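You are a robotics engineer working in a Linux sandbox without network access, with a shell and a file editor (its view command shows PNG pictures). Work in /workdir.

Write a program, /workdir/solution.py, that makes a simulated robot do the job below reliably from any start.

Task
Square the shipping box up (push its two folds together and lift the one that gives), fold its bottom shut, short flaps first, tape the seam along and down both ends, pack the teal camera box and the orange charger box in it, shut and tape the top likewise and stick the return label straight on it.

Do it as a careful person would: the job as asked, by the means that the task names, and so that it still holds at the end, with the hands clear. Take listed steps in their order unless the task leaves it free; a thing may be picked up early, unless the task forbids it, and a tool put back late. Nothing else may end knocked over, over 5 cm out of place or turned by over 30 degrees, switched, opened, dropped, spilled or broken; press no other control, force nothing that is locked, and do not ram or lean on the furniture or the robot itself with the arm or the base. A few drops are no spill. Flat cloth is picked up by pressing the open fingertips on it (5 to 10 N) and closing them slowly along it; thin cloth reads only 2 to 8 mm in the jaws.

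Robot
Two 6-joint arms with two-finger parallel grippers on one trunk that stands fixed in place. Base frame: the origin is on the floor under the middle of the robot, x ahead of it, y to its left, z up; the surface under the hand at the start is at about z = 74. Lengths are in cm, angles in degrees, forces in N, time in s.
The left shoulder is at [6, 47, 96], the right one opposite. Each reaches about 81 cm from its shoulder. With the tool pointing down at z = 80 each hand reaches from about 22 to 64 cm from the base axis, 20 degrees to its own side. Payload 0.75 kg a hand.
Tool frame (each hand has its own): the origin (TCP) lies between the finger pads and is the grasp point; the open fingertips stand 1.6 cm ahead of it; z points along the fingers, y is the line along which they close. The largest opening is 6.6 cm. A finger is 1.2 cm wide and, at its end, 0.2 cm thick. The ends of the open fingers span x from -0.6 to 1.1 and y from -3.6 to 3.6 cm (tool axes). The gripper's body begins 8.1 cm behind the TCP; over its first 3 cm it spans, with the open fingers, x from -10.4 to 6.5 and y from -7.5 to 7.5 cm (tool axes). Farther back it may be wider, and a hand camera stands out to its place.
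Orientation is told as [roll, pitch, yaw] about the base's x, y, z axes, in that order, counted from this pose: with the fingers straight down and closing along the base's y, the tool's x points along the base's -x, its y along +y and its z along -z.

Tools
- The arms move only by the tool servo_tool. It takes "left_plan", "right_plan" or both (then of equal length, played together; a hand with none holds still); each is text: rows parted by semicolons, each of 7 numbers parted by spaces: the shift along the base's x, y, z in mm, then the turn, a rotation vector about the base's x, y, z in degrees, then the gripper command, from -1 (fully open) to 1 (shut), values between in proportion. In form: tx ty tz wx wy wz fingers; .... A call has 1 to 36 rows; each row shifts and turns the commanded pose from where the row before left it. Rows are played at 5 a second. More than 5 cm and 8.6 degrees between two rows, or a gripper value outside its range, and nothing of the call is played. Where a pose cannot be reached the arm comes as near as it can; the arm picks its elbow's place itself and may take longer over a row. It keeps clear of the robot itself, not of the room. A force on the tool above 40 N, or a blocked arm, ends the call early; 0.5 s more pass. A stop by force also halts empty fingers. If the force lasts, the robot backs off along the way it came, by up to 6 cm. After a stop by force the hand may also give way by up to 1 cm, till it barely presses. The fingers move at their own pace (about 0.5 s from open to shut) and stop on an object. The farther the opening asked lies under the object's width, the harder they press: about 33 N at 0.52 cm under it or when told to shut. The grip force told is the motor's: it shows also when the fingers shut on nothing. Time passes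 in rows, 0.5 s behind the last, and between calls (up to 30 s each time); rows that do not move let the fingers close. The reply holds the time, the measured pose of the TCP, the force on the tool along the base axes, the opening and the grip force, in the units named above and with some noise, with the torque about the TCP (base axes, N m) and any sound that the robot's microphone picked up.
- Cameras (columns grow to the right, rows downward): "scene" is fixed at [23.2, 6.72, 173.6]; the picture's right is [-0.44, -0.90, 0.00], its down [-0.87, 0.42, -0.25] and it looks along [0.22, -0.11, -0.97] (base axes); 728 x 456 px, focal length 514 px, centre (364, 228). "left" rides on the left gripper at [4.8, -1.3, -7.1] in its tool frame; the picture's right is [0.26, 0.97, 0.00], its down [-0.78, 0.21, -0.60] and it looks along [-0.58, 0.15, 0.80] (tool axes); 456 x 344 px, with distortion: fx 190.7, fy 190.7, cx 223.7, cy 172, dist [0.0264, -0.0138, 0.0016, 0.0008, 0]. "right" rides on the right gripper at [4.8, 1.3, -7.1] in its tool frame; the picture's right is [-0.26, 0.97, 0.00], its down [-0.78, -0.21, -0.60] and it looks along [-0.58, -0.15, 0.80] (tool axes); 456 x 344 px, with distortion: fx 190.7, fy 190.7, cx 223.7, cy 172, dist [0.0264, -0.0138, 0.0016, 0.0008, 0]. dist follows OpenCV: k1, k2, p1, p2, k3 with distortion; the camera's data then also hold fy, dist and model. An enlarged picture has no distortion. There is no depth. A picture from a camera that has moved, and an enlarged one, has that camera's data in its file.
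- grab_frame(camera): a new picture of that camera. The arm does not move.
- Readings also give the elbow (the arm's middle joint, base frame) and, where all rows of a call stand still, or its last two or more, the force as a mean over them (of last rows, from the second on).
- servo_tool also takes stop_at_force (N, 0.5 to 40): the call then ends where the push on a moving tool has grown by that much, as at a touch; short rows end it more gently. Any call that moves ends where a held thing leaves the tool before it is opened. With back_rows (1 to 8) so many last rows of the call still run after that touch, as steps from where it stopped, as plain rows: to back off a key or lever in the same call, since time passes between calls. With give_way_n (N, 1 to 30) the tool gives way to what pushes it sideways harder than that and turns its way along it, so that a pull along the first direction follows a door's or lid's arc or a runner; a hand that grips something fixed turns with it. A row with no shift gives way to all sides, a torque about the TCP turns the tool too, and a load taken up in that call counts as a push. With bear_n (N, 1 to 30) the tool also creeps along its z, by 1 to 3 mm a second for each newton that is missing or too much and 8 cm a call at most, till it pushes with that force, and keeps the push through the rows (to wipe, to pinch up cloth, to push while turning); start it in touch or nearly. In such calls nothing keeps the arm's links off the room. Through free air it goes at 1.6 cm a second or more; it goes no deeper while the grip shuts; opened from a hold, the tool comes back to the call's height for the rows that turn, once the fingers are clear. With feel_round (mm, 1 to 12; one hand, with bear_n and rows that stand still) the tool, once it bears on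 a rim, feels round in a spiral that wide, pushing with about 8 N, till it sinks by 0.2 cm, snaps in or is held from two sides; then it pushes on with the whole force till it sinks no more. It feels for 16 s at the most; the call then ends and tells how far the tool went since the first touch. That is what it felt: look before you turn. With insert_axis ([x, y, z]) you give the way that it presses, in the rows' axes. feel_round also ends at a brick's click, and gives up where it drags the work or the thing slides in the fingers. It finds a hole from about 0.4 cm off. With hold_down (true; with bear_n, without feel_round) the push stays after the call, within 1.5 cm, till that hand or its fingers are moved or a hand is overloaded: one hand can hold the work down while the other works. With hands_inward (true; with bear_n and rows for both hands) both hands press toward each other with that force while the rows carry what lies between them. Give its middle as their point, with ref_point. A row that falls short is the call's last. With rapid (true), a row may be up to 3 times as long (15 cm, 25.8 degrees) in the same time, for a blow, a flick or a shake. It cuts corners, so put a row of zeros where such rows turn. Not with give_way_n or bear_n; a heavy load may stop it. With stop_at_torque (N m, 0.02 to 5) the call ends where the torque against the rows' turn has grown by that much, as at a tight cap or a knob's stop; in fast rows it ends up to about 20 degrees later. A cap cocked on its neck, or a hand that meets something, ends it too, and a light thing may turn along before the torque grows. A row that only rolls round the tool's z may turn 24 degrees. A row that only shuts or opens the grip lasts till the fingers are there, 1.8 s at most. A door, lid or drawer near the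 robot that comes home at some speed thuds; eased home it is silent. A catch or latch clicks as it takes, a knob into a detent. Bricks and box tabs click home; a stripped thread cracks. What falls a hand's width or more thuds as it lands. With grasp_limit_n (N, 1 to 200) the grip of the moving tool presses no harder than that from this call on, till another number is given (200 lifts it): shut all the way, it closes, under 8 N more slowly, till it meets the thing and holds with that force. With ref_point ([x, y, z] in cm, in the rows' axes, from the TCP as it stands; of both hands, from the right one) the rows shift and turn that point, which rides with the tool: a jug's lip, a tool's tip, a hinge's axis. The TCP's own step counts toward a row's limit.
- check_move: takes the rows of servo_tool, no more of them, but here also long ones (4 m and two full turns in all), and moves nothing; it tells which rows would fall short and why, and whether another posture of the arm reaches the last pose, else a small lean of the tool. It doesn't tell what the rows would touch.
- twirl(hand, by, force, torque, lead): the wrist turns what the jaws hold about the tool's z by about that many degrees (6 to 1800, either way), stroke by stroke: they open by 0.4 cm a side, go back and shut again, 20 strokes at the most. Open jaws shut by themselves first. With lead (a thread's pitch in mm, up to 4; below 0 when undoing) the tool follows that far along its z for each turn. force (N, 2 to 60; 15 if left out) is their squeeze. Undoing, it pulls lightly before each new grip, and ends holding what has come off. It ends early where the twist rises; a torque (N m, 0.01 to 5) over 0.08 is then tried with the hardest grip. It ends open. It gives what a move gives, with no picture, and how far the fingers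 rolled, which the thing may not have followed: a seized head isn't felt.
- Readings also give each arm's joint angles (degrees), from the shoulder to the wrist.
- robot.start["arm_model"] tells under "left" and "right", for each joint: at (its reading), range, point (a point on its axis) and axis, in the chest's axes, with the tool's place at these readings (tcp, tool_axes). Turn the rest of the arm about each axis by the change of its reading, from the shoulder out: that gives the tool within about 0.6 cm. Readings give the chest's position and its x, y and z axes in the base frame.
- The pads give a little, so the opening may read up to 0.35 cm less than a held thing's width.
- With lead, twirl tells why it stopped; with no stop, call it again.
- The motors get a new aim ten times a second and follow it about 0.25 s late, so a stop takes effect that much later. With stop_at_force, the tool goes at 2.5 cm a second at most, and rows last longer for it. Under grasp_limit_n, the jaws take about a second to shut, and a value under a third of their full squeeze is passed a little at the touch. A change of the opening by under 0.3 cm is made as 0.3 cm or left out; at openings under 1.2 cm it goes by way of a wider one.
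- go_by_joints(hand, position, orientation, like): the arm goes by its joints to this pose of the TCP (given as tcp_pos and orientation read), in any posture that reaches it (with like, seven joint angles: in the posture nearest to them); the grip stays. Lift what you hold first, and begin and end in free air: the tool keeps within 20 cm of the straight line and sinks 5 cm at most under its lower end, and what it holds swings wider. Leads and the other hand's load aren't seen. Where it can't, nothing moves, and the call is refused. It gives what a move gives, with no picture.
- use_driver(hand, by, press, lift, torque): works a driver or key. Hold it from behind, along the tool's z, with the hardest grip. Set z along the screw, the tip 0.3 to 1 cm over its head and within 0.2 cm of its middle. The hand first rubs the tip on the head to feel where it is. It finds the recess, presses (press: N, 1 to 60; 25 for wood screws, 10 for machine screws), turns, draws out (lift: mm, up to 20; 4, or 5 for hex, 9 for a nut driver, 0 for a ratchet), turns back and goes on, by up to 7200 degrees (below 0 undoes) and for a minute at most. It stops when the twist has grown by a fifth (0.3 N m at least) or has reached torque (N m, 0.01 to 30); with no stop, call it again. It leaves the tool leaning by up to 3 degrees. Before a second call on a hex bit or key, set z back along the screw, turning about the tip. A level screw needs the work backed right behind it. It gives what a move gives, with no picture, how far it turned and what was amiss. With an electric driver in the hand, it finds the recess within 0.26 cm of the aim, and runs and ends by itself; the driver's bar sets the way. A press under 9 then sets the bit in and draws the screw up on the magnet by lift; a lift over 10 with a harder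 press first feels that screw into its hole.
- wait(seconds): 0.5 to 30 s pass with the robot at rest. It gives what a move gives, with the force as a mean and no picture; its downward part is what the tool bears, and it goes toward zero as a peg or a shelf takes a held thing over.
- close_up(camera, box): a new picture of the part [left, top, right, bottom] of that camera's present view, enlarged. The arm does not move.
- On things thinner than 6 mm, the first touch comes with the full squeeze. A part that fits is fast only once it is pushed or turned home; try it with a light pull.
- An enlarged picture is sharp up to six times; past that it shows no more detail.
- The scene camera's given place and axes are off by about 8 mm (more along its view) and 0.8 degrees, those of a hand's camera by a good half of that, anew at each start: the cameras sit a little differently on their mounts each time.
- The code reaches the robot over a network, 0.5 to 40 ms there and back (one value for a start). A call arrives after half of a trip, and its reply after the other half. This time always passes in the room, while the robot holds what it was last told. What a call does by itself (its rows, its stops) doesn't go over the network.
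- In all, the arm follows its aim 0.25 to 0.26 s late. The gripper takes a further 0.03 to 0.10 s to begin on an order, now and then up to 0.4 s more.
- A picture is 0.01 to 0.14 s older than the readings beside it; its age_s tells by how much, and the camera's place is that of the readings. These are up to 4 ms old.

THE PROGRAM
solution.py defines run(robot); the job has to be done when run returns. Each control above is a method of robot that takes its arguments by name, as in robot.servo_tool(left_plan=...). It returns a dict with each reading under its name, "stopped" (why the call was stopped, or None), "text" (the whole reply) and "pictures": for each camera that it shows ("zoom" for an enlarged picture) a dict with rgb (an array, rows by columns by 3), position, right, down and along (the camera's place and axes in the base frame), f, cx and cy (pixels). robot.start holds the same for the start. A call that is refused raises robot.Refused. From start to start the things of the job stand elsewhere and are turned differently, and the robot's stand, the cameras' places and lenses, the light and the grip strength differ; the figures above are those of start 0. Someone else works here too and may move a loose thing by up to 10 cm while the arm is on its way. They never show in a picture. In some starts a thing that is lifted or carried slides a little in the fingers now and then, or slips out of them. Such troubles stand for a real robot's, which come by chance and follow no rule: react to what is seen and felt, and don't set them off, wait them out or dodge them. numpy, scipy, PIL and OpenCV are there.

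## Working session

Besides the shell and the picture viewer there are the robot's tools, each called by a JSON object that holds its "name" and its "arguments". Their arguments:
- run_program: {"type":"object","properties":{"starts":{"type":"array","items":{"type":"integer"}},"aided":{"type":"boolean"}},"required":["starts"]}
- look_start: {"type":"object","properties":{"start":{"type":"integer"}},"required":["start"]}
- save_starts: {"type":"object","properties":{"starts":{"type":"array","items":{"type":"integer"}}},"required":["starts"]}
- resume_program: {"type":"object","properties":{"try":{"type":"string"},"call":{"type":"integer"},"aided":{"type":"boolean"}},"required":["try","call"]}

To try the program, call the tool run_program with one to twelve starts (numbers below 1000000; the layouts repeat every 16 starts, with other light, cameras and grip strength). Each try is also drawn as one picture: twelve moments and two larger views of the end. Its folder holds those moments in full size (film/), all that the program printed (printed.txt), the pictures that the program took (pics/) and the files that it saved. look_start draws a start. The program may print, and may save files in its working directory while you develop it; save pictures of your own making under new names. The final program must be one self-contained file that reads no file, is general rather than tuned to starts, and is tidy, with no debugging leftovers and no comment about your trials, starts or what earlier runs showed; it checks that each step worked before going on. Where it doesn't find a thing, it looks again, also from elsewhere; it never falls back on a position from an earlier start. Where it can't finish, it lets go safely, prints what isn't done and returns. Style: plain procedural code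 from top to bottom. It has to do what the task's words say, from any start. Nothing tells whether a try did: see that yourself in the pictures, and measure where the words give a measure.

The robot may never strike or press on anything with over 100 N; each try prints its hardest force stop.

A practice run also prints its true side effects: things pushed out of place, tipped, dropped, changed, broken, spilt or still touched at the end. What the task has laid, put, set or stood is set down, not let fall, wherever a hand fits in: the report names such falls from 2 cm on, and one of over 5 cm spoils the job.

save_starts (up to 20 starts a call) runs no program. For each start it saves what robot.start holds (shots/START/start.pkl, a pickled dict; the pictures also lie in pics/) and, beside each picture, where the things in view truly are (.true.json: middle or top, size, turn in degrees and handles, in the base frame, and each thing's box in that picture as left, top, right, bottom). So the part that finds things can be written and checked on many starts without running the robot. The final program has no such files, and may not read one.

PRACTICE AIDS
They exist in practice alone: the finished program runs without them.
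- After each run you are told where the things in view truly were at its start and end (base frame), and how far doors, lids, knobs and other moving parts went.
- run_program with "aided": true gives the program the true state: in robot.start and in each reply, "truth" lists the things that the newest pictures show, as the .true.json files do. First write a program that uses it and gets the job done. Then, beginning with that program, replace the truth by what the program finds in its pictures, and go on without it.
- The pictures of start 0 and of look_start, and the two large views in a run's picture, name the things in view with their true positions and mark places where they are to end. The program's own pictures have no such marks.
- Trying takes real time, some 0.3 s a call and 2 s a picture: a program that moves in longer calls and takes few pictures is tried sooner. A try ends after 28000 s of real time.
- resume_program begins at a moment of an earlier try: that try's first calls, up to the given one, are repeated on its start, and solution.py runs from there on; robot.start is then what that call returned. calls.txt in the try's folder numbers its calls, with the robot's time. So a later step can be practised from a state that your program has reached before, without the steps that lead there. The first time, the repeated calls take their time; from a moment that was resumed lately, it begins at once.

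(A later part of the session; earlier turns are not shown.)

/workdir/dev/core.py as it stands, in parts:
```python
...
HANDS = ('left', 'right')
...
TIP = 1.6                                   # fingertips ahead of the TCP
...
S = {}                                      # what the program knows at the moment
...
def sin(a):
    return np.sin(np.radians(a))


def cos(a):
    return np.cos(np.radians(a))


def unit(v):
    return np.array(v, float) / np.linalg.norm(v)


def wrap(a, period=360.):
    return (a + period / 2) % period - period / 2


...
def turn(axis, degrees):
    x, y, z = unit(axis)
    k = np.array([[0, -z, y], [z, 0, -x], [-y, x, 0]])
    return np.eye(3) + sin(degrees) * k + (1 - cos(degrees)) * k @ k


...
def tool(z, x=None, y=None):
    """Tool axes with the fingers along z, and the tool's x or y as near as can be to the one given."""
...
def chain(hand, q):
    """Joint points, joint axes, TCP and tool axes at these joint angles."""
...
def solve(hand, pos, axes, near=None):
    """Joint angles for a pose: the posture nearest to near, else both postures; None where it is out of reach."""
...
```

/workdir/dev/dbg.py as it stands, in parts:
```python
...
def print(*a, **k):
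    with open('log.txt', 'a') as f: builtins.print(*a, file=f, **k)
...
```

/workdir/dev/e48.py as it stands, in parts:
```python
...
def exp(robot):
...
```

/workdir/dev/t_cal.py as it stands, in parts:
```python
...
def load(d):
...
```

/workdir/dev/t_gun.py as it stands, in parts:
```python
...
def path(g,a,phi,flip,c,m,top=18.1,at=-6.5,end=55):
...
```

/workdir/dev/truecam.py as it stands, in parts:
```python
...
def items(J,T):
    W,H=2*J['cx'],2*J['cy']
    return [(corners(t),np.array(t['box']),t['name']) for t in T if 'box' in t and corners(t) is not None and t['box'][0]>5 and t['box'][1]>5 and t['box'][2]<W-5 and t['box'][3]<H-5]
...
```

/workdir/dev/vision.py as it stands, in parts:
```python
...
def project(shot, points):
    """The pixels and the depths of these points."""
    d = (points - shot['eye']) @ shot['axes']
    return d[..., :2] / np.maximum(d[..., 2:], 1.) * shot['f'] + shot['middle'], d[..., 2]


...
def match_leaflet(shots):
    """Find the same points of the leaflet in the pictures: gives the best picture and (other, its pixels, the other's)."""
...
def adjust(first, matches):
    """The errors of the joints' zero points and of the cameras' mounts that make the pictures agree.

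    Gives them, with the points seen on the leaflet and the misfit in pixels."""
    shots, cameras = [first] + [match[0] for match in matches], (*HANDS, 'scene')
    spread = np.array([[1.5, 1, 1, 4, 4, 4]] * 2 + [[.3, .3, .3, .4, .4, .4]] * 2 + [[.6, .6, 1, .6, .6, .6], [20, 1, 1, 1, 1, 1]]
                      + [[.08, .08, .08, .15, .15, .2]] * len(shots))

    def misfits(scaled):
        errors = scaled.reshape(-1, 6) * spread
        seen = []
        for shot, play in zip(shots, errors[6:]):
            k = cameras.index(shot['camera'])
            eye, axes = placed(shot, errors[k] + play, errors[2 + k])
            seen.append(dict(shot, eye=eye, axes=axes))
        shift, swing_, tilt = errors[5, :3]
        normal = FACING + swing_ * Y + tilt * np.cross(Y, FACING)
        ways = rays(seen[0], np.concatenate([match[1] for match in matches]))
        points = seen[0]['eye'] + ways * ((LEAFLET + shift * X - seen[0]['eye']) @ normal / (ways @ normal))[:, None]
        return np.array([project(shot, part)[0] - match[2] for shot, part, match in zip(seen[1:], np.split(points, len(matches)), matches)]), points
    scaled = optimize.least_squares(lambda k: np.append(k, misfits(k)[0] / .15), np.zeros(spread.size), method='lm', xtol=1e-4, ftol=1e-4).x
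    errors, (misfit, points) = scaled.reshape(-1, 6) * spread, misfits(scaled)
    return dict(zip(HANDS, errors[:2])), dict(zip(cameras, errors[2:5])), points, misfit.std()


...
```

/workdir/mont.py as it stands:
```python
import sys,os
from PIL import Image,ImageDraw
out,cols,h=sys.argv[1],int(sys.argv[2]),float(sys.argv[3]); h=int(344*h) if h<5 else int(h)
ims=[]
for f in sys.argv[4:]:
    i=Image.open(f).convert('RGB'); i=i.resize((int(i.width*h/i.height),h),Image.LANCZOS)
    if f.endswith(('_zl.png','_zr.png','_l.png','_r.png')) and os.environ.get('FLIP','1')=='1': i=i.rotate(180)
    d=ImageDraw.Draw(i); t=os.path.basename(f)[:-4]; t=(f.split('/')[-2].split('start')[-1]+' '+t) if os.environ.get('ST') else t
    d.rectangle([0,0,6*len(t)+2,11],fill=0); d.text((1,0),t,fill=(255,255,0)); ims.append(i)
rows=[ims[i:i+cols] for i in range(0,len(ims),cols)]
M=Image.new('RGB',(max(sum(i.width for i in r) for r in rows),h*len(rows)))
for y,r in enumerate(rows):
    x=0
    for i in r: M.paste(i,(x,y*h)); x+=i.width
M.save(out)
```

View /workdir/pics/m.png

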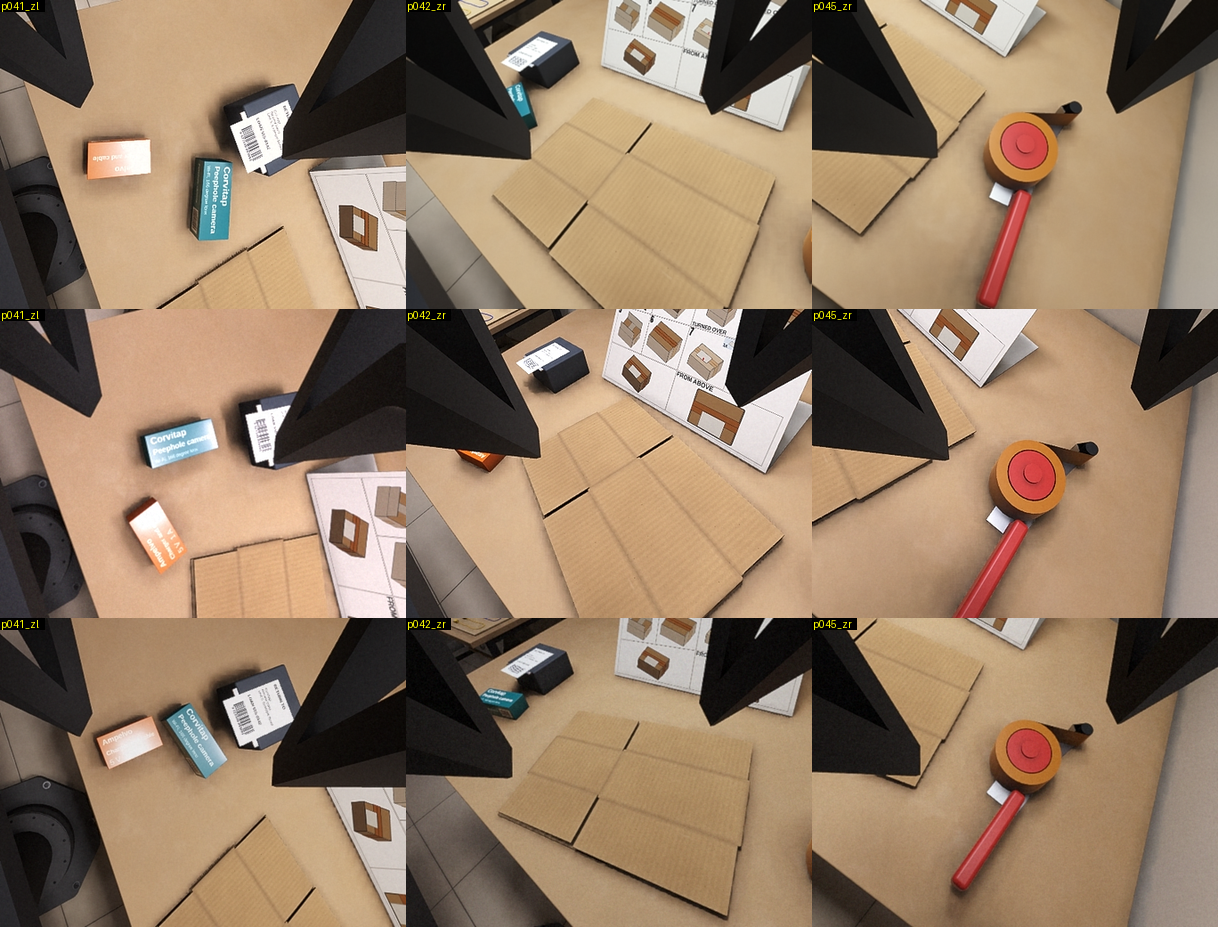

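```bash
cd /workdir && python3 mont.py pics/m.png 3 0.9 start0/pics/000_left.png runs/108_start0/p006_zl.png runs/108_start0/p011_zr.png; python3 - <<'E'
import pickle,numpy as np
np.set_printoptions(precision=2,suppress=True)
for f in ('p041_zl','p042_zr','p006_zl'):
    s,m=pickle.load(open(f'/workdir/runs/108_start0/{f}.pkl','rb')); print(s['f'],s['middle'],s['eye'],s['axes'].T,m['point'],s['read'])
E
grep close_up runs/108_start0/calls.txt | tail -3
```

```text
315.4 [243.9 266.7] [ 29.97  29.91 121.48] [[-0.88  0.33 -0.33]
 [ 0.3   0.94  0.16]
 [ 0.36  0.04 -0.93]] [45. 18. 76.] [ 16.7 -19.  101.8  25.6  82.6  61.6]
322.7 [200.6 263.4] [ 28.51 -40.12 116.87] [[-0.6   0.78  0.16]
 [ 0.58  0.29  0.76]
 [ 0.55  0.55 -0.62]] [ 46. -12.  74.] [ 14.7 -18.  102.2  12.9  88.6 -36.1]
362.4 [229.2 321.1] [ 32.31  13.78 125.14] [[-0.51  0.38 -0.78]
 [ 0.28  0.92  0.27]
 [ 0.82 -0.08 -0.57]] [ 72. -12.  87.] [42.9 -6.3 84.8  8.8 50.3 73.5]
41 74.9 s close_up
42 74.9 s close_up
45 77.6 s close_up
```

View /workdir/pics/m.png

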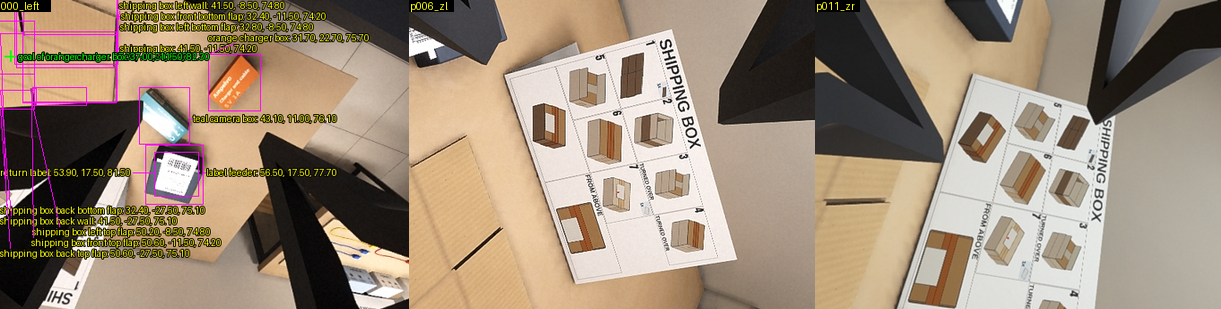

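```bash
cd /workdir && cat mont.py | head -20; python3 mont.py pics/m.png 2 0.95 runs/096_start3/$(cd runs/096_start3; ls p*_s.png | tail -1) runs/099_start3/$(cd runs/099_start3; ls p*_s.png | tail -1) runs/108_start2/p030_zs.png runs/108_start12/p031_zs.png
```

```text
import sys,os
from PIL import Image,ImageDraw
out,cols,h=sys.argv[1],int(sys.argv[2]),float(sys.argv[3]); h=int(344*h) if h<5 else int(h)
ims=[]
for f in sys.argv[4:]:
    i=Image.open(f).convert('RGB'); i=i.resize((int(i.width*h/i.height),h),Image.LANCZOS)
    if f.endswith(('_zl.png','_zr.png','_l.png','_r.png')) and os.environ.get('FLIP','1')=='1': i=i.rotate(180)
    d=ImageDraw.Draw(i); t=os.path.basename(f)[:-4]; t=(f.split('/')[-2].split('start')[-1]+' '+t) if os.environ.get('ST') else t
    d.rectangle([0,0,6*len(t)+2,11],fill=0); d.text((1,0),t,fill=(255,255,0)); ims.append(i)
rows=[ims[i:i+cols] for i in range(0,len(ims),cols)]
M=Image.new('RGB',(max(sum(i.width for i in r) for r in rows),h*len(rows)))
for y,r in enumerate(rows):
    x=0
    for i in r: M.paste(i,(x,y*h)); x+=i.width
M.save(out)
```

View /workdir/pics/m.png

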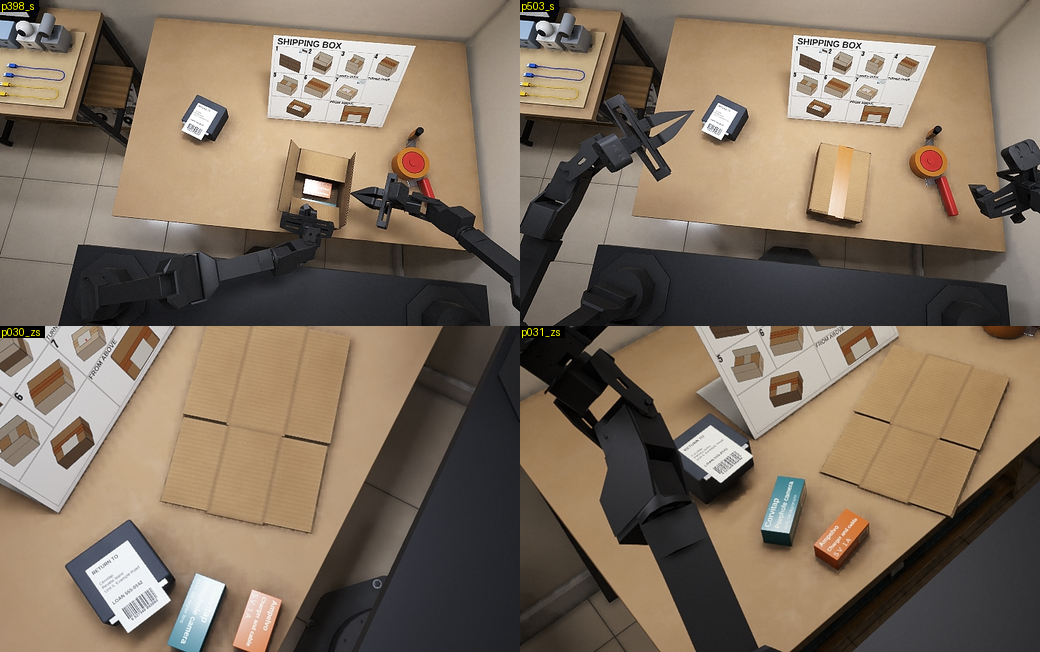

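```bash
cd /workdir && cat > dev/fit.py <<'E'
TOLERANCES = (.8, .35, .12)                 # how far from its place an edge still counts, from coarse to fine
SLOPES = 16


# ---------------------------------------------------------------- finding things by their edges

def arms_in(shot):
    """Which pixels the arms cover."""
    covered = np.zeros(shot['rgb'].shape[:2], np.uint8)
    for hand, (q, width) in shot['arms'].items():
        points, _, tcp, axes = chain(hand, q)
        links = [(points[0], points[2], 6, 5), (points[2], points[3], 5, 4.5), (points[3], tcp - 11 * axes[:, 2], 4.5, 4)]
        parts = [((0, side * (width / 2 + .2), TIP), (0, side * (width / 2 + 1.8), -7), .7, 2.2) for side in (1, -1)]
        parts += [((0, -7, -9.5), (0, 7, -9.5), 2.5, 2.5), ((-8.5, 0, -9.5), (5, 0, -8.5), 3, 2.5)]
        for a, b, first, last in links + [(tcp + axes @ a, tcp + axes @ b, *radii) for a, b, *radii in parts]:
            for pixel, depth, radius in zip(*project(shot, np.linspace(a, b, 16)), np.linspace(first, last, 16)):
                if depth > radius + 1:
                    cv2.circle(covered, tuple(map(int, pixel)), int(radius * shot['f'] / depth), 1, -1)
    covered[[0, -1]] = covered[:, [0, -1]] = 1
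    return covered > 0


def prepare(shot):
    """Work out how clearly an edge of each slope passes each pixel, for each tolerance."""
    if 'edges' in shot:
        return
    red, green, blue = np.moveaxis(np.log(shot['rgb'].astype(np.float32) + 15), -1, 0)
    layers = np.dstack([(red + green + blue) / 3, red - blue, green - (red + blue) / 2])
    y, x = np.mgrid[-9:10, -9:10]
    strengths = []
    for k in range(SLOPES):
        a = 180 * k / SLOPES
        along, across = x * cos(a) + y * sin(a), y * cos(a) - x * sin(a)
        kernel = across * np.exp(-across ** 2 / 2.4 - along ** 2 / 28)
        strengths.append(np.linalg.norm(cv2.filter2D(layers, -1, kernel / np.abs(kernel).sum()), axis=2))
    shot['covered'], shot['edges'] = arms_in(shot), np.zeros((len(TOLERANCES), *np.shape(strengths)), np.float32)
    grain = np.median(strengths[0][~shot['covered']]) if not shot['covered'].all() else 1.
    for k, strength in enumerate(strengths):
        clear = np.maximum(strength - .7 * strengths[k - SLOPES // 2], 0)
        clear = (clear / (clear + max(4 * grain, .012)) * ~shot['covered']).astype(np.float32)
        for level, tolerance in enumerate(TOLERANCES):
            size = tolerance * shot['scale']
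            wide = cv2.GaussianBlur(cv2.dilate(clear, np.ones((2 * int(.7 * size) + 1,) * 2)), (0, 0), .6 * size)
            shot['edges'][level, k] = (wide - cv2.blur(wide, (int(4 * shot['scale']) + 1,) * 2)) * ~shot['covered']


def outline(faces, closed=True):
    """Points along the rims of these flat faces, each with the way that its rim runs."""
    points, ways = [], []
    for face in faces:
        for a, b in zip(face, np.roll(face, -1, 0)):
            count = max(round(np.linalg.norm(b - a) / .9), 1)
            points += [a + (b - a) * (k + .5) / count for k in range(count)]
            ways += [unit(b - a)] * count
    once = np.unique(np.round(points, 1), axis=0, return_index=True)[1]
    return np.array(points)[once], np.array(ways)[once]


def in_sight(points, faces, eye):
    """Which points none of these four-cornered faces hides from this eye."""
    free = np.ones(len(points), bool)
    for face in faces:
        if len(face) == 4:
            a, b = face[1] - face[0], face[3] - face[0]
            into = np.linalg.inv(np.column_stack([a, b, unit(np.cross(a, b))]))
            here, there = (points - face[0]) @ into.T, into @ (eye - face[0])
            behind = here[:, 2] * np.sign(there[2]) < -.1
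            crossing = here[:, :2] + (there[:2] - here[:, :2]) * (here[:, 2:] / (here[:, 2:] - there[2] + 1e-9))
            free &= ~(behind & (np.abs(crossing - .5) < .505).all(1))
    return free


def match(shots, shape, c, yaw, level, shifts=np.zeros((1, 3))):
    """How well a shape, standing at c with this yaw, meets the pictures' edges at each shift, and how much of it is in view."""
    faces, points, ways = shape
    m, score, seen, count = turn(Z, yaw), 0., 0., 1e-9
    for shot in shots:
        prepare(shot)
        free = in_sight(points, faces, (shot['eye'] - c) @ m)
        here = c + points[free] @ m.T
        run = project(shot, here + .1 * ways[free] @ m.T)[0] - project(shot, here)[0]
        slopes = np.round(np.arctan2(run[:, 1], run[:, 0]) * SLOPES / np.pi).astype(int) % SLOPES
        weights = np.minimum(np.linalg.norm(run, axis=1) * 10 / shot['scale'], 1)
        x, y = np.moveaxis(np.clip(np.round(project(shot, here + shifts[:, None])[0]), 0, np.array(shot['rgb'].shape[1::-1]) - 1).astype(int), -1, 0)
        score, seen, count = score + shot['edges'][level, slopes, y, x] @ weights, seen + ~shot['covered'][y, x] @ weights, count + weights.sum()
    return score / count, seen / count


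def grid(reach, step):
    ticks = np.arange(-round(reach / step), round(reach / step) + 1) * step
    return np.array([(x, y, 0) for x in ticks for y in ticks if math.hypot(x, y) < reach + step / 2])


def locate(shots, shape, c, yaw, reach, turns):
    """Where a shape stands, within reach of c and so many degrees of yaw: (c, yaw, how clearly it shows, the part in view)."""
    per_cm = math.degrees(1 / np.linalg.norm(shape[1][:, :2], axis=1).max())

    def search(c, yaw, level, reach, turns):
        step = 1.25 * TOLERANCES[level]
        shifts, yaws = grid(reach, step), yaw + np.linspace(-turns, turns, 2 * round(turns / per_cm / step / 1.3) + 1)
        table = np.array([match(shots, shape, c, a, level, shifts)[0] for a in yaws])
        while True:
            i, j = np.unravel_index(table.argmax(), table.shape)
            yield c + shifts[j], yaws[i], table[i, j]
            table[np.ix_(np.abs(yaws - yaws[i]) < 2 * per_cm, np.linalg.norm(shifts - shifts[j], axis=1) < 2)] = -1
    rough = search(c, yaw, 0, reach, turns)
    better = sorted((next(search(*next(rough)[:2], 1, 1.3, 1.2 * per_cm)) for _ in range(10)), key=lambda found: -found[2])
    c, yaw, _ = max((next(search(*found[:2], 2, .6, .6 * per_cm)) for found in better[:3]), key=lambda found: found[2])
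    score, seen = match(shots, shape, c, yaw, 2)
    return c, yaw, score[0] / max(seen[0], .2), seen[0]


# ---------------------------------------------------------------- the things' shapes

def shaped(faces, marks=None):
    return (faces, *outline(faces if marks is None else marks))


def slab(x, y, z):
    """The top and the sides of a block that spans these ranges."""
    top = np.array([(x[0], y[0], z[1]), (x[1], y[0], z[1]), (x[1], y[1], z[1]), (x[0], y[1], z[1])], float)
    low = top - (z[1] - z[0]) * Z
    return [top] + [np.array([top[k - 1], top[k], low[k], low[k - 1]]) for k in range(4)]


def disc(x, y, z, radius):
    return np.array([(x + radius * cos(a), y + radius * sin(a), z) for a in np.arange(0, 360, 55 / radius)])


def carton(wall, near=(0, 0, 0, 0), far=(0, 0, 0, 0)):
    """The box as it lies on its front wall, along x: four walls, the four flaps toward -y's far side and the other four."""
    side = 16 * (Z * sin(wall) - X * cos(wall))
    corners = [-11 * X, 11 * X, 11 * X + side, -11 * X + side]
    walls, flaps = [], []
    for a, b in zip(corners, corners[1:] + corners[:1]):
        walls.append(np.array([a + 5.1 * Y, b + 5.1 * Y, b - 5.1 * Y, a - 5.1 * Y]))
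    for out, angles in ((Y, near), (-Y, far)):
        for (a, b, *_), angle in zip(walls, angles):
            along = unit(b - a)
            a, b = a + .3 * along + 5.1 * (out - Y), b - .3 * along + 5.1 * (out - Y)
            leaf = 8 * (out * cos(angle) + np.cross(along, Y) * sin(angle))
            flaps.append(np.array([a, b, b + leaf, a + leaf]))
    return [face + .3 * Z for face in walls + flaps]
E
cat > dev/vt.py <<'E'
import sys,glob,json,pickle,time,os
for _f in ('core','vision','fit'): exec(open(f'/workdir/dev/{_f}.py').read())
np.set_printoptions(precision=2,suppress=True,linewidth=200)
TABLE=74.
def load(f):
    f=f[:-4]; s,m=pickle.load(open(f+'.pkl','rb')); s['rgb']=cv2.imread(f+'.png')[...,::-1].copy(); S['shoulder']=m['shoulder']
    s.setdefault('arms',{h:(m['joints'][h],m['width'][h]) for h in HANDS}); s.setdefault('scale',s['f']/project(s,np.array(m['point']))[1]); s['meta']=m; s['file']=f; return s
def shots_of(d,tag=None):
    fs=sorted(glob.glob(d+'/p*_z*.pkl'),key=lambda f:int(os.path.basename(f)[1:].split('_')[0]))
    return [load(f) for f in fs if tag is None or pickle.load(open(f,'rb'))[1]['tag']==tag]
def dirs(run): return sorted(glob.glob(f'/workdir/runs/{run}_start*'),key=lambda d:int(d.split('start')[1]))
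def alltruth(d):
    T={}
    for f in sorted(glob.glob(d+'/p*_z*.pkl')): T.update(pickle.load(open(f,'rb'))[1]['all'] or {})
    return T
def draw(shot,items,name,mask=True):
    im=shot['rgb'][...,::-1].copy()
    if mask: prepare(shot); im[shot['covered']]=im[shot['covered']]//2+np.uint8([0,60,0])
    for shape,c,yaw,col in items:
        m=turn(Z,yaw); free=in_sight(shape[1],shape[0],(shot['eye']-c)@m)
        for p in project(shot,c+shape[1][free]@m.T)[0]: cv2.circle(im,(int(round(p[0])),int(round(p[1]))),1,col,-1)
    cv2.imwrite(f'/tmp/{name}.png',im); return f'/tmp/{name}.png'
def montage(fs,cols,sc): os.system(f'cd /workdir; FLIP=0 python3 mont.py pics/m.png {cols} {sc} '+' '.join(fs))
E
cat > dev/t_flat.py <<'E'
exec(open('/workdir/dev/vt.py').read())
shape=shaped(carton(3.2)); fs=[]
for d in dirs(108):
    sh=shots_of(d,'start'); t=alltruth(d)['shipping box']; out=d.split('start')[1].rjust(3)
    for use in ([sh[0]],[sh[4]]):
        t0=time.time(); c,yaw,q,seen=locate(use,shape,np.array([45,-10,74.]),90,16,30)
        out+=f"  | {(c-t['centre'])[:2]} {wrap(yaw-180-t['yaw']):5.1f} q={q:.2f} seen={seen:.2f} t={time.time()-t0:.1f}"
        fs.append(draw(use[0],[(shape,c,yaw,(0,0,255))],f'f{len(fs)}'))
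    print(out)
montage(fs[-4:],2,1.2)
E
python3 dev/t_flat.py
```

```text
  0  | [0.79 0.2 ]   0.0 q=0.32 seen=1.00 t=1.6  | [1.09 0.59]   0.9 q=0.30 seen=0.94 t=1.1
  1  | [-0.2   0.54]   0.6 q=0.33 seen=1.00 t=1.6  | [-0.05  0.49]   0.0 q=0.33 seen=0.93 t=1.1
  2  | [ 0.39 -0.55]  -0.6 q=0.36 seen=0.92 t=1.5  | [ 0.81 -0.4 ]  -1.4 q=0.32 seen=1.00 t=1.1
  4  | [0.74 0.14]  -0.2 q=0.34 seen=1.00 t=1.6  | [0.86 0.19]  -0.3 q=0.30 seen=0.93 t=1.1
  5  | [0.15 0.44]  -0.3 q=0.34 seen=1.00 t=1.6  | [0.01 0.5 ]  -0.1 q=0.32 seen=0.90 t=1.1
  6  | [-0.46 -0.24]   0.4 q=0.34 seen=1.00 t=1.5  | [-0.31 -0.41]   0.0 q=0.30 seen=0.88 t=1.0
  7  | [0.06 0.36]   0.6 q=0.33 seen=1.00 t=1.5  | [0.5  0.31]   0.2 q=0.32 seen=0.97 t=1.0
  8  | [-1.06 -0.21]   0.0 q=0.35 seen=0.94 t=1.5  | [-1.06 -0.21]   0.0 q=0.29 seen=0.66 t=1.1
  9  | [-0.41  0.35]   0.2 q=0.36 seen=1.00 t=1.8  | [-0.4  0.5]   1.2 q=0.25 seen=0.85 t=1.1
 10  | [-0.16 -0.45]  -0.9 q=0.33 seen=1.00 t=1.6  | [-0.19 -0.45]  -1.1 q=0.30 seen=0.86 t=1.1
 12  | [-0.54  0.04]   0.1 q=0.35 seen=1.00 t=1.6  | [-0.21  0.29]  -0.1 q=0.32 seen=0.95 t=1.0
 14  | [-0.54 -0.51]   0.2 q=0.36 seen=0.89 t=1.4  | [16.81  4.5 ]   2.5 q=0.32 seen=0.37 t=1.0
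```

View /workdir/pics/m.png

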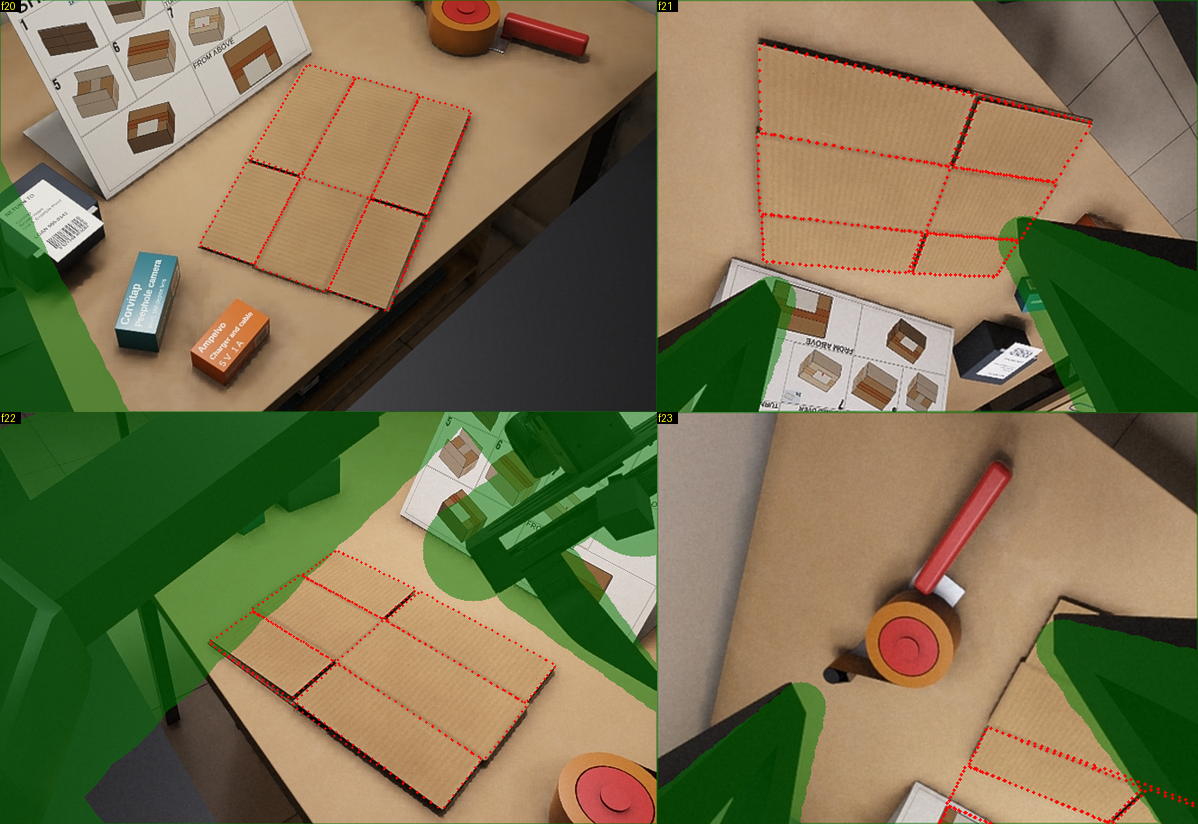

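```bash
cd /workdir && cat > dev/t_cov.py <<'E'
exec(open('/workdir/dev/vt.py').read())
src=open('/workdir/dev/vision.py').read()
src=src.replace("scaled = optimize.least_squares(lambda k: np.append(k, misfits(k)[0] / .15), np.zeros(spread.size), method='lm', xtol=1e-4, ftol=1e-4).x","R = optimize.least_squares(lambda k: np.append(k, misfits(k)[0] / PX), np.zeros(spread.size), method='lm', xtol=1e-4, ftol=1e-4); scaled=R.x; S['R']=R; S['spread']=spread; S['misfits']=misfits")
exec(src); PX=float(sys.argv[1])
for st in sys.argv[2:]:
    d=f'/workdir/runs/108_start{st}'
    if not os.path.exists(d+'/m.pkl'): pickle.dump(match_leaflet(shots_of(d,'cal')),open(d+'/m.pkl','wb'))
    shots_of(d,'start'); first,M=pickle.load(open(d+'/m.pkl','rb')); off,mo,P,mis=adjust(first,M)
    R=S['R']; C=np.linalg.inv(R.jac.T@R.jac); L=np.linalg.cholesky(C); rng=np.random.default_rng(0); out=[]
    qs={h:solve(h,np.array([43,-5,80.]),tool(lean_,x=-X))[0] for h,lean_ in zip(HANDS,([.2,-.4,-1],[.2,.4,-1]))}
    for k in range(60):
        y=R.x+L@rng.normal(size=len(R.x)); e=y.reshape(-1,6)*S['spread']
        out.append(np.r_[S['misfits'](y)[1].mean(0),chain('left',qs['left']+e[0])[2],chain('right',qs['right']+e[1])[2]])
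    out=np.array(out); print(st,'sd leaf,L,R',out.std(0),'L-leaf',(out[:,3:6]-out[:,:3]).std(0),'L-R',(out[:,3:6]-out[:,6:]).std(0))
    e=R.x.reshape(-1,6)*S['spread']; print('   play rms',np.sqrt((e[6:]**2).mean(0)),'mis',round(mis,3),'leaf',P.mean(0)); print('  ',*off.values(),*mo.values())
E
python3 dev/t_cov.py .15 0 8 4;python3 dev/t_cov.py .04 0 8 4; sed -n 1,30p dev/t_design.py | cut -c1-220
```

```text
0 sd leaf,L,R [0.08 0.13 0.09 0.09 0.06 0.07 0.08 0.08 0.09] L-leaf [0.07 0.09 0.09] L-R [0.12 0.06 0.1 ]
   play rms [0.02 0.03 0.03 0.04 0.06 0.04] mis 0.022 leaf [ 72.83 -12.1   90.18]
   [-1.68 -0.68 -0.17  3.27  0.23  3.62] [ 0.2  -0.56 -0.22  1.34 -1.88  0.07] [-0.17  0.22  0.35  0.12 -0.07 -0.06] [-0.43  0.35 -0.6   0.32 -0.22 -0.08] [ 0.91  0.35 -0.78  0.33 -0.64 -1.01]
8 sd leaf,L,R [0.06 0.11 0.1  0.08 0.06 0.08 0.07 0.08 0.08] L-leaf [0.07 0.08 0.09] L-R [0.11 0.06 0.09]
   play rms [0.02 0.03 0.03 0.05 0.03 0.06] mis 0.024 leaf [ 72.08 -20.96  89.98]
   [ 1.35  0.19  0.62 -2.81  0.02  2.83] [-0.73  0.46 -0.08  1.23  2.79 -5.67] [-0.14 -0.09  0.09 -0.33 -0.11 -0.09] [-0.16  0.14 -0.11  0.1   0.15  0.07] [-0.49  0.22 -1.16 -0.85 -0.61  0.27]
4 sd leaf,L,R [0.1  0.17 0.1  0.1  0.07 0.09 0.1  0.09 0.09] L-leaf [0.1  0.11 0.1 ] L-R [0.14 0.06 0.1 ]
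   play rms [0.02 0.02 0.03 0.05 0.06 0.07] mis 0.025 leaf [79.39 -2.94 88.17]
   [ 0.71 -0.   -0.11 -3.4  -0.5  -0.65] [ 1.55  0.4  -0.45 -3.07 -2.52 -2.97] [-0.07 -0.26  0.16 -0.04 -0.13 -0.08] [-0.3  -0.25 -1.29  0.41 -0.18 -0.1 ] [-0.27 -0.17 -1.47  0.39  0.42 -0.22]
0 sd leaf,L,R [0.04 0.06 0.07 0.06 0.04 0.06 0.05 0.05 0.06] L-leaf [0.05 0.05 0.07] L-R [0.07 0.05 0.07]
   play rms [0.05 0.05 0.08 0.07 0.07 0.09] mis 0.016 leaf [ 72.79 -12.09  90.19]
   [-1.65 -0.7  -0.14  3.29  0.16  3.61] [ 0.2  -0.55 -0.21  1.36 -1.87  0.06] [-0.16  0.24  0.29  0.13 -0.04 -0.03] [-0.46  0.38 -0.65  0.32 -0.22 -0.09] [ 1.    0.45 -0.84  0.36 -0.69 -1.03]
8 sd leaf,L,R [0.03 0.05 0.07 0.06 0.04 0.06 0.05 0.05 0.06] L-leaf [0.05 0.05 0.07] L-R [0.06 0.05 0.07]
   play rms [0.05 0.08 0.08 0.09 0.05 0.12] mis 0.016 leaf [ 72.05 -20.96  89.96]
   [ 1.35  0.2   0.67 -2.76 -0.04  2.77] [-0.75  0.47 -0.02  1.28  2.75 -5.73] [-0.14 -0.06  0.03 -0.3  -0.1  -0.07] [-0.18  0.18 -0.17  0.13  0.14  0.06] [-0.56  0.23 -1.21 -0.86 -0.59  0.28]
4 sd leaf,L,R [0.05 0.07 0.07 0.06 0.04 0.06 0.06 0.05 0.06] L-leaf [0.05 0.06 0.07] L-R [0.08 0.05 0.07]
   play rms [0.08 0.03 0.05 0.12 0.09 0.13] mis 0.016 leaf [79.38 -3.24 88.02]
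   [ 0.92  0.24 -0.29 -3.47 -0.49 -0.47] [ 1.35  0.47 -0.38 -3.05 -2.51 -2.98] [-0.04 -0.23  0.08 -0.05 -0.18 -0.11] [-0.3  -0.15 -1.61  0.36 -0.19 -0.09] [-0.3  -0.28 -1.72  0.25  0.57 -0.07]
import sys; sys.path.insert(0,'/workdir/dev')
from t_ba import *
setup(3); rng=np.random.default_rng(int(sys.argv[3])); L=np.array([73,-12,87.]); N=int(sys.argv[1]); flips=int(sys.argv[2])
def sk(v): return np.array([[0,-v[2],v[1]],[v[2],0,-v[0]],[-v[1],v[0],0]])
def info(h,q):
    k=HANDS.index(h); P,A,t,m=chain(h,q); eye=t+m@[4.8,-1.3*SIDE[h],-7.1]; r=np.pi/180
    Jq=np.vstack([np.cross(A,L-P).T*r,A.T]); Jm=np.block([[m,-sk(L-eye)@m*r],[np.zeros((3,3)),m]])
    J=np.zeros((6,30)); J[:,6*k:6*k+6]=Jq; J[:,12+6*k:18+6*k]=Jm; J[:,24:]=-np.eye(6)
    C=Jq@np.diag(NOISE**2)@Jq.T+np.diag([.03]*3+[.07]*3)**2
    return J.T@np.linalg.solve(C,J)
def cands(h,n):
    out=[]; s=SIDE[h]
    while len(out)<n:
        tip=np.array([rng.integers(26,45),s*rng.integers(-4,50),rng.integers(90,122)],float); roll=rng.integers(-12,12)*15
        d=unit(L-tip); R=turn(d,roll)@tool(d,y=Z)@turn(Y,12); p=at_tip(tip,R); both=solve(h,p,R)
        if both is None or np.linalg.norm(L-tip)<36 or d@[.81,0,-.59]<.55: continue
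        q=both[rng.integers(2) if flips else 0]; W=chain(h,q)[0][3]
        if slack(q)<15 or abs(q[4])<22 or q[2]>142 or q[2]<55 or W[0]<15 or abs(W[1])>60 or min((p+R@k)[2] for k in([-10.4,0,-10],[6.5,0,-8],[0,7.5,-8],[0,-7.5,-8],[0,0,-24]))<89: continue
        out.append((tip,roll,q,info(h,q)))
    return out
T=[]
for h in HANDS:
    k=HANDS.index(h); n=0
    while n<25:
        tip=np.array([rng.uniform(30,54),SIDE[h]*rng.uniform(-10,45),rng.uniform(75,90)]); z=-Z*cos(a:=rng.uniform(0,70))+heading(rng.uniform(-100,100))*sin(a); R=tool(z,x=rng.normal(size=3)); b=solve(h,at_tip(tip,R),R)
        if b is None or slack(b[0])<5: continue
        n+=1; P,A,t,m=chain(h,b[0]); J=np.zeros((3,30)); J[:,6*k:6*k+6]=np.cross(A,tip-P).T*np.pi/180; J2=J.copy(); J2[:2,24:]=-np.hstack([np.eye(3),-sk(tip-L)*np.pi/180])[:2]; T.append(J2)
T=np.vstack(T); W=T.T@T/50
I0=np.diag(1/np.r_[[1.5,1,1,4,4,4]*2,([.3]*3+[.4]*3)*2,[30]*6]**2)
C={h:cands(h,500) for h in HANDS}; pick={h:list(rng.integers(500,size=N)) for h in HANDS}
```

```bash
cd /workdir && cat >> dev/fit.py <<'E'


def small_box(length, height):
    return shaped(slab((-length / 2, length / 2), (-2.5, 2.5), (0, height)))


def label_feeder():
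    """The label, along x from its free end, on top of its feeder."""
    return shaped(slab((-5.7, 5.7), (-3.8, 3.8), (7.5, 7.5))[:1] + slab((-3.3, 8.5), (-6, 6), (0, 7.45)))


def tape_gun():
    """The gun as it lies on its side, its nose toward x."""
    return shaped([], [disc(2, .75, 5.4, 5.5), disc(2, .75, 5.6, 3.7), disc(14, -5, 5.6, 1.2), slab((-15.35, -3.5), (-2.8, -.6), (0, 4))[0]])
E
cat > dev/t_things.py <<'E'
exec(open('/workdir/dev/vt.py').read())
SH={'shipping box':(shaped(carton(3.2)),(45,-10),90,16,30,180,(0,4)),'teal camera box':(small_box(11.5,4.2),(42,16),0,20,90,0,(1,3)),'orange charger box':(small_box(9,3.4),(38,16),0,20,90,0,(1,3)),
'return label':(label_feeder(),(58,18),0,16,35,-90,(1,3)),'red tape gun':(tape_gun(),(48,-50),10,14,35,0,(2,5))}
fs=[]
for d in dirs(108):
    sh=shots_of(d,'start'); T=alltruth(d); out=d.split('start')[1].rjust(3); A=[]; rows=[]
    if len(sh)<6: sh.insert(1,None)
    for n,(shape,c0,y0,reach,turns,dy,idx) in SH.items():
        t=T[n]; use=[sh[i] for i in idx if sh[i]]
        c,yaw,q,seen=locate(use,shape,np.array([*c0,74.]),y0,reach,turns); e=(c-t['centre'])[:2]; A.append((t['centre'][:2],e,wrap(yaw-dy-t['yaw'],180),q,seen))
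        if d.endswith(('t6','t12')) and n in('return label','red tape gun'):
            for s in use[:1]:
                f=draw(s,[(shape,c,yaw,(0,255,0))],f'f{len(fs)}',False); im=cv2.imread(f); p=project(s,c+4*Z)[0].astype(int); r=int(17*s['scale'] if 'gun' in n else 12*s['scale'])
                cv2.imwrite(f,cv2.copyMakeBorder(im,r,r,r,r,0)[p[1]:p[1]+2*r,p[0]:p[0]+2*r]); fs.append(f)
    ok=[a for a in A if np.linalg.norm(a[1])<2.5]
    J=np.array([r for a in ok for r in ([1,0,-a[0][1]],[0,1,a[0][0]])]); x=np.linalg.lstsq(J,np.concatenate([a[1] for a in ok]),rcond=None)[0]
    print(out,'rigid %5.2f %5.2f %5.2f'%(x[0],x[1],np.degrees(x[2])),*['| %4.1f %4.1f %4.1f q%.2f'%(*(a[1]-[x[0]-x[2]*a[0][1],x[1]+x[2]*a[0][0]]),a[2]-np.degrees(x[2]),a[3]) for a in A])
montage(fs,4,1)
E
time python3 dev/t_things.py
```

```text
  0 rigid  0.78 -0.09  0.66 |  0.0  0.1 -0.9 q0.29 | -0.0 -0.1 -0.8 q0.37 | -0.1  0.0 -1.1 q0.45 |  0.1 -0.0  0.4 q0.31 |  1.5  0.2  1.5 q0.33
  1 rigid -0.00 -1.08  1.79 | -0.7 -0.1 -1.2 q0.32 |  0.0 -0.2 -0.9 q0.39 |  0.2  0.1 -0.3 q0.42 |  0.1 -0.3 -0.9 q0.37 |  0.4  0.5  0.8 q0.34
  2 rigid  0.75 -1.09  0.88 | -0.6 -0.2 -1.1 q0.30 |  0.1  0.2 -1.3 q0.45 |  0.0  0.4 -1.6 q0.48 |  0.1 -0.0 -1.2 q0.42 |  0.3 -0.4  1.6 q0.32
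  4 rigid  0.64 -0.06  0.43 |  0.0 -0.1 -0.6 q0.32 |  0.0  0.0  0.2 q0.45 | -0.1  0.1  0.0 q0.45 | -0.0  0.0  0.3 q0.38 |  1.6  0.4  1.9 q0.34
  5 rigid  0.49 -0.77  1.26 | -0.4  0.2 -1.6 q0.33 |  0.1 -0.1 -0.4 q0.45 |  0.1  0.2 -0.8 q0.44 | -0.1 -0.3 -1.4 q0.40 |  0.2  0.1  0.3 q0.32
  6 rigid  0.10 -1.00  1.01 | -0.6 -0.1 -1.0 q0.32 |  0.2  0.1 -1.6 q0.43 | -0.0  0.2 -0.5 q0.46 |  0.0 -0.2 -2.4 q0.41 |  0.3  0.1  1.9 q0.36
  7 rigid  0.26 -0.96  1.73 | -0.5 -0.2 -0.3 q0.30 |  0.2  0.0 -0.5 q0.42 | -0.1  0.3 -2.3 q0.41 |  0.0 -0.2 -1.0 q0.40 |  0.3  0.1  0.2 q0.34
  8 rigid -1.11 -0.20  0.05 |  0.0 -0.0 -0.1 q0.33 |  0.0  0.1 -0.1 q0.36 |  8.2  3.7 16.7 q0.29 | -0.1 -0.1 -1.2 q0.32 | 18.3 16.8 -30.0 q0.10
  9 rigid -0.26 -0.81  1.74 | -0.5  0.2 -1.4 q0.29 |  0.3 -0.1 -1.3 q0.37 | -0.0  0.1 -1.5 q0.40 | -0.1 -0.3 -0.0 q0.37 |  0.3  0.1 -0.1 q0.35
 10 rigid  0.44 -0.70  0.53 | -0.6 -0.1 -1.6 q0.31 |  0.2 -0.1 -1.0 q0.37 |  0.1  0.1 -1.5 q0.47 | -0.0 -0.2 -1.5 q0.40 |  0.3  0.3  0.9 q0.35
 12 rigid -0.26 -0.79  1.39 | -0.4 -0.1 -1.1 q0.32 |  0.1 -0.1 -1.0 q0.46 |  0.1  0.1 -1.3 q0.45 |  0.1 -0.5 -1.4 q0.30 |  0.2  0.5  1.2 q0.35
 14 rigid -0.08 -1.17  1.26 | -0.5 -0.2 -1.2 q0.31 |  0.0  0.1 -1.4 q0.37 |  0.2  0.4 -4.3 q0.45 | -0.1 -0.2 -1.2 q0.34 |  0.3 -0.1 -0.7 q0.35
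real	1m9.651s
user	1m7.981s
sys	0m1.787s
```

View /workdir/pics/m.png

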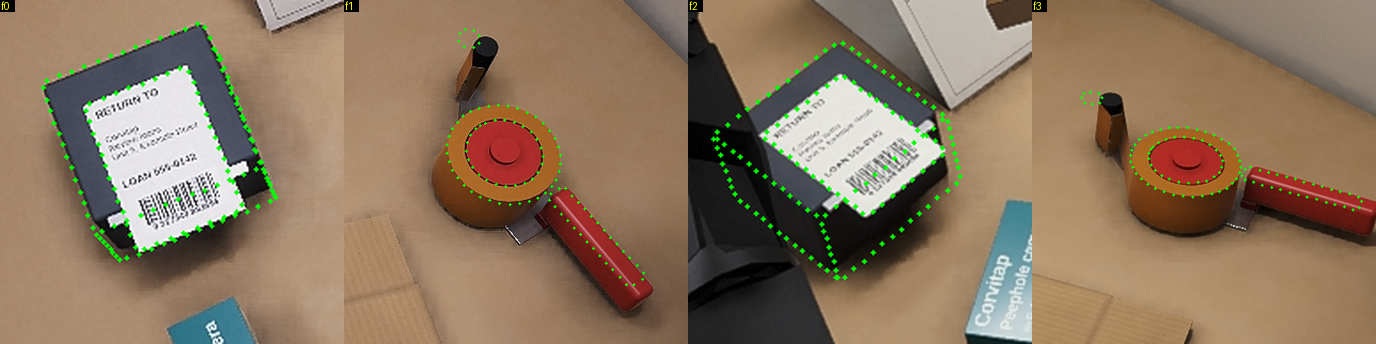

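```bash
cd /workdir && cat > dev/t_gunfit.py <<'E'
exec(open('/workdir/dev/vt.py').read())
SH={'shipping box':(shaped(carton(3.2)),180,(0,4)),'teal camera box':(small_box(11.5,4.2),0,(1,3)),'orange charger box':(small_box(9,3.4),0,(1,3)),'return label':(label_feeder(),90,(1,3))}
G=[];Lb=[]
for d in dirs(108):
    sh=shots_of(d,'start'); T=alltruth(d); A=[]
    if len(sh)<6 or d.endswith('t8'): continue
    for n,(shape,dy,idx) in SH.items():
        t=T[n]; c,yaw,q,seen=locate([sh[i] for i in idx],shape,np.array([*t['centre'][:2],74.]),t['yaw']+dy,2,2); A.append((t['centre'][:2],(c-t['centre'])[:2]))
    J=np.array([r for a in A for r in ([1,0,-a[0][1]],[0,1,a[0][0]])]); x=np.linalg.lstsq(np.vstack([J,[0,0,30]]),np.r_[np.concatenate([a[1] for a in A]),0],rcond=None)[0]
    print(d[-3:],x[:2]+[0,45*x[2]],round(np.degrees(x[2]),2))
    for n,L,idx,dy in (('red tape gun',G,(2,5),0),('return label',Lb,(1,3),90)):
        t=T[n]; p=t['centre']; 
        for i in idx: prepare(sh[i])
        L.append(([sh[i] for i in idx],np.array([p[0]+x[0]-x[2]*p[1],p[1]+x[1]+x[2]*p[0],74]),t['yaw']+dy+np.degrees(x[2])))
def tune(name,L,f,x):
    x=np.array(x,float)
    for level,step in ((0,.5),(1,.25),(2,.1)):
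        sc=lambda x:(lambda s:np.mean([match(u,s,c,y,level)[0][0] for u,c,y in L]))(f(*x)); b=sc(x)
        for it in range(8):
            b0=b
            for i in range(len(x)):
                for s in (step,-step):
                    y=x.copy(); y[i]+=s; k=sc(y)
                    if k>b: b,x=k,y
            if b==b0: break
    print(name,x,round(b,2))
tune('roll',G,lambda *x:shaped([],[disc(*x)]),(3.3,1,5.4,5.5))
tune('hub',G,lambda *x:shaped([],[disc(*x)]),(3.3,1,5.6,3.7))
tune('roller',G,lambda *x:shaped([],[disc(*x)]),(14,-5,5.6,1.2))
tune('handle',G,lambda a,b,c,d,z:shaped([],[slab((a,b),(c,d),(0,z))[0]]),(-15.35,-3.5,-2.8,-.6,3))
tune('feeder',Lb,lambda a,b,c,z:shaped(slab((a,b),(-c,c),(0,z))),(-3.3,8.5,6,7.45))
tune('label',Lb,lambda a,b,c,z:shaped(slab((a,b),(-c,c),(0,z))[:1]),(-5.7,5.7,3.8,7.5))
E
time python3 dev/t_gunfit.py; python3 mont.py pics/m.png 3 0.9 $(ls runs/108_start8/p03[12]_zs.png runs/108_start8/p04*_zl.png)
```

```text
rt0 [0.66 0.38] 0.3
rt1 [-0.19  0.4 ] 0.16
rt2 [ 0.57 -0.35] -0.25
rt4 [0.6  0.28] 0.21
rt5 [0.06 0.22] 0.11
rt6 [-0.23 -0.24] -0.1
rt7 [0.02 0.42] 0.43
rt9 [-0.57  0.35] 0.2
t10 [ 0.04 -0.43] -0.29
t12 [-0.57  0.23] 0.1
roll [3.55 1.15 5.8  5.4 ] 0.33
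hub [3.8  1.   5.35 3.7 ] 0.4
roller [14.15 -4.85  5.6   1.2 ] 0.48
handle [-15.    -1.75  -3.4   -0.1    3.  ] 0.17
feeder [-2.35  8.2   5.9   7.65] 0.31
label [-5.8  5.7  3.8  7.6] 0.41
real	0m41.581s
user	0m40.065s
sys	0m1.678s
```

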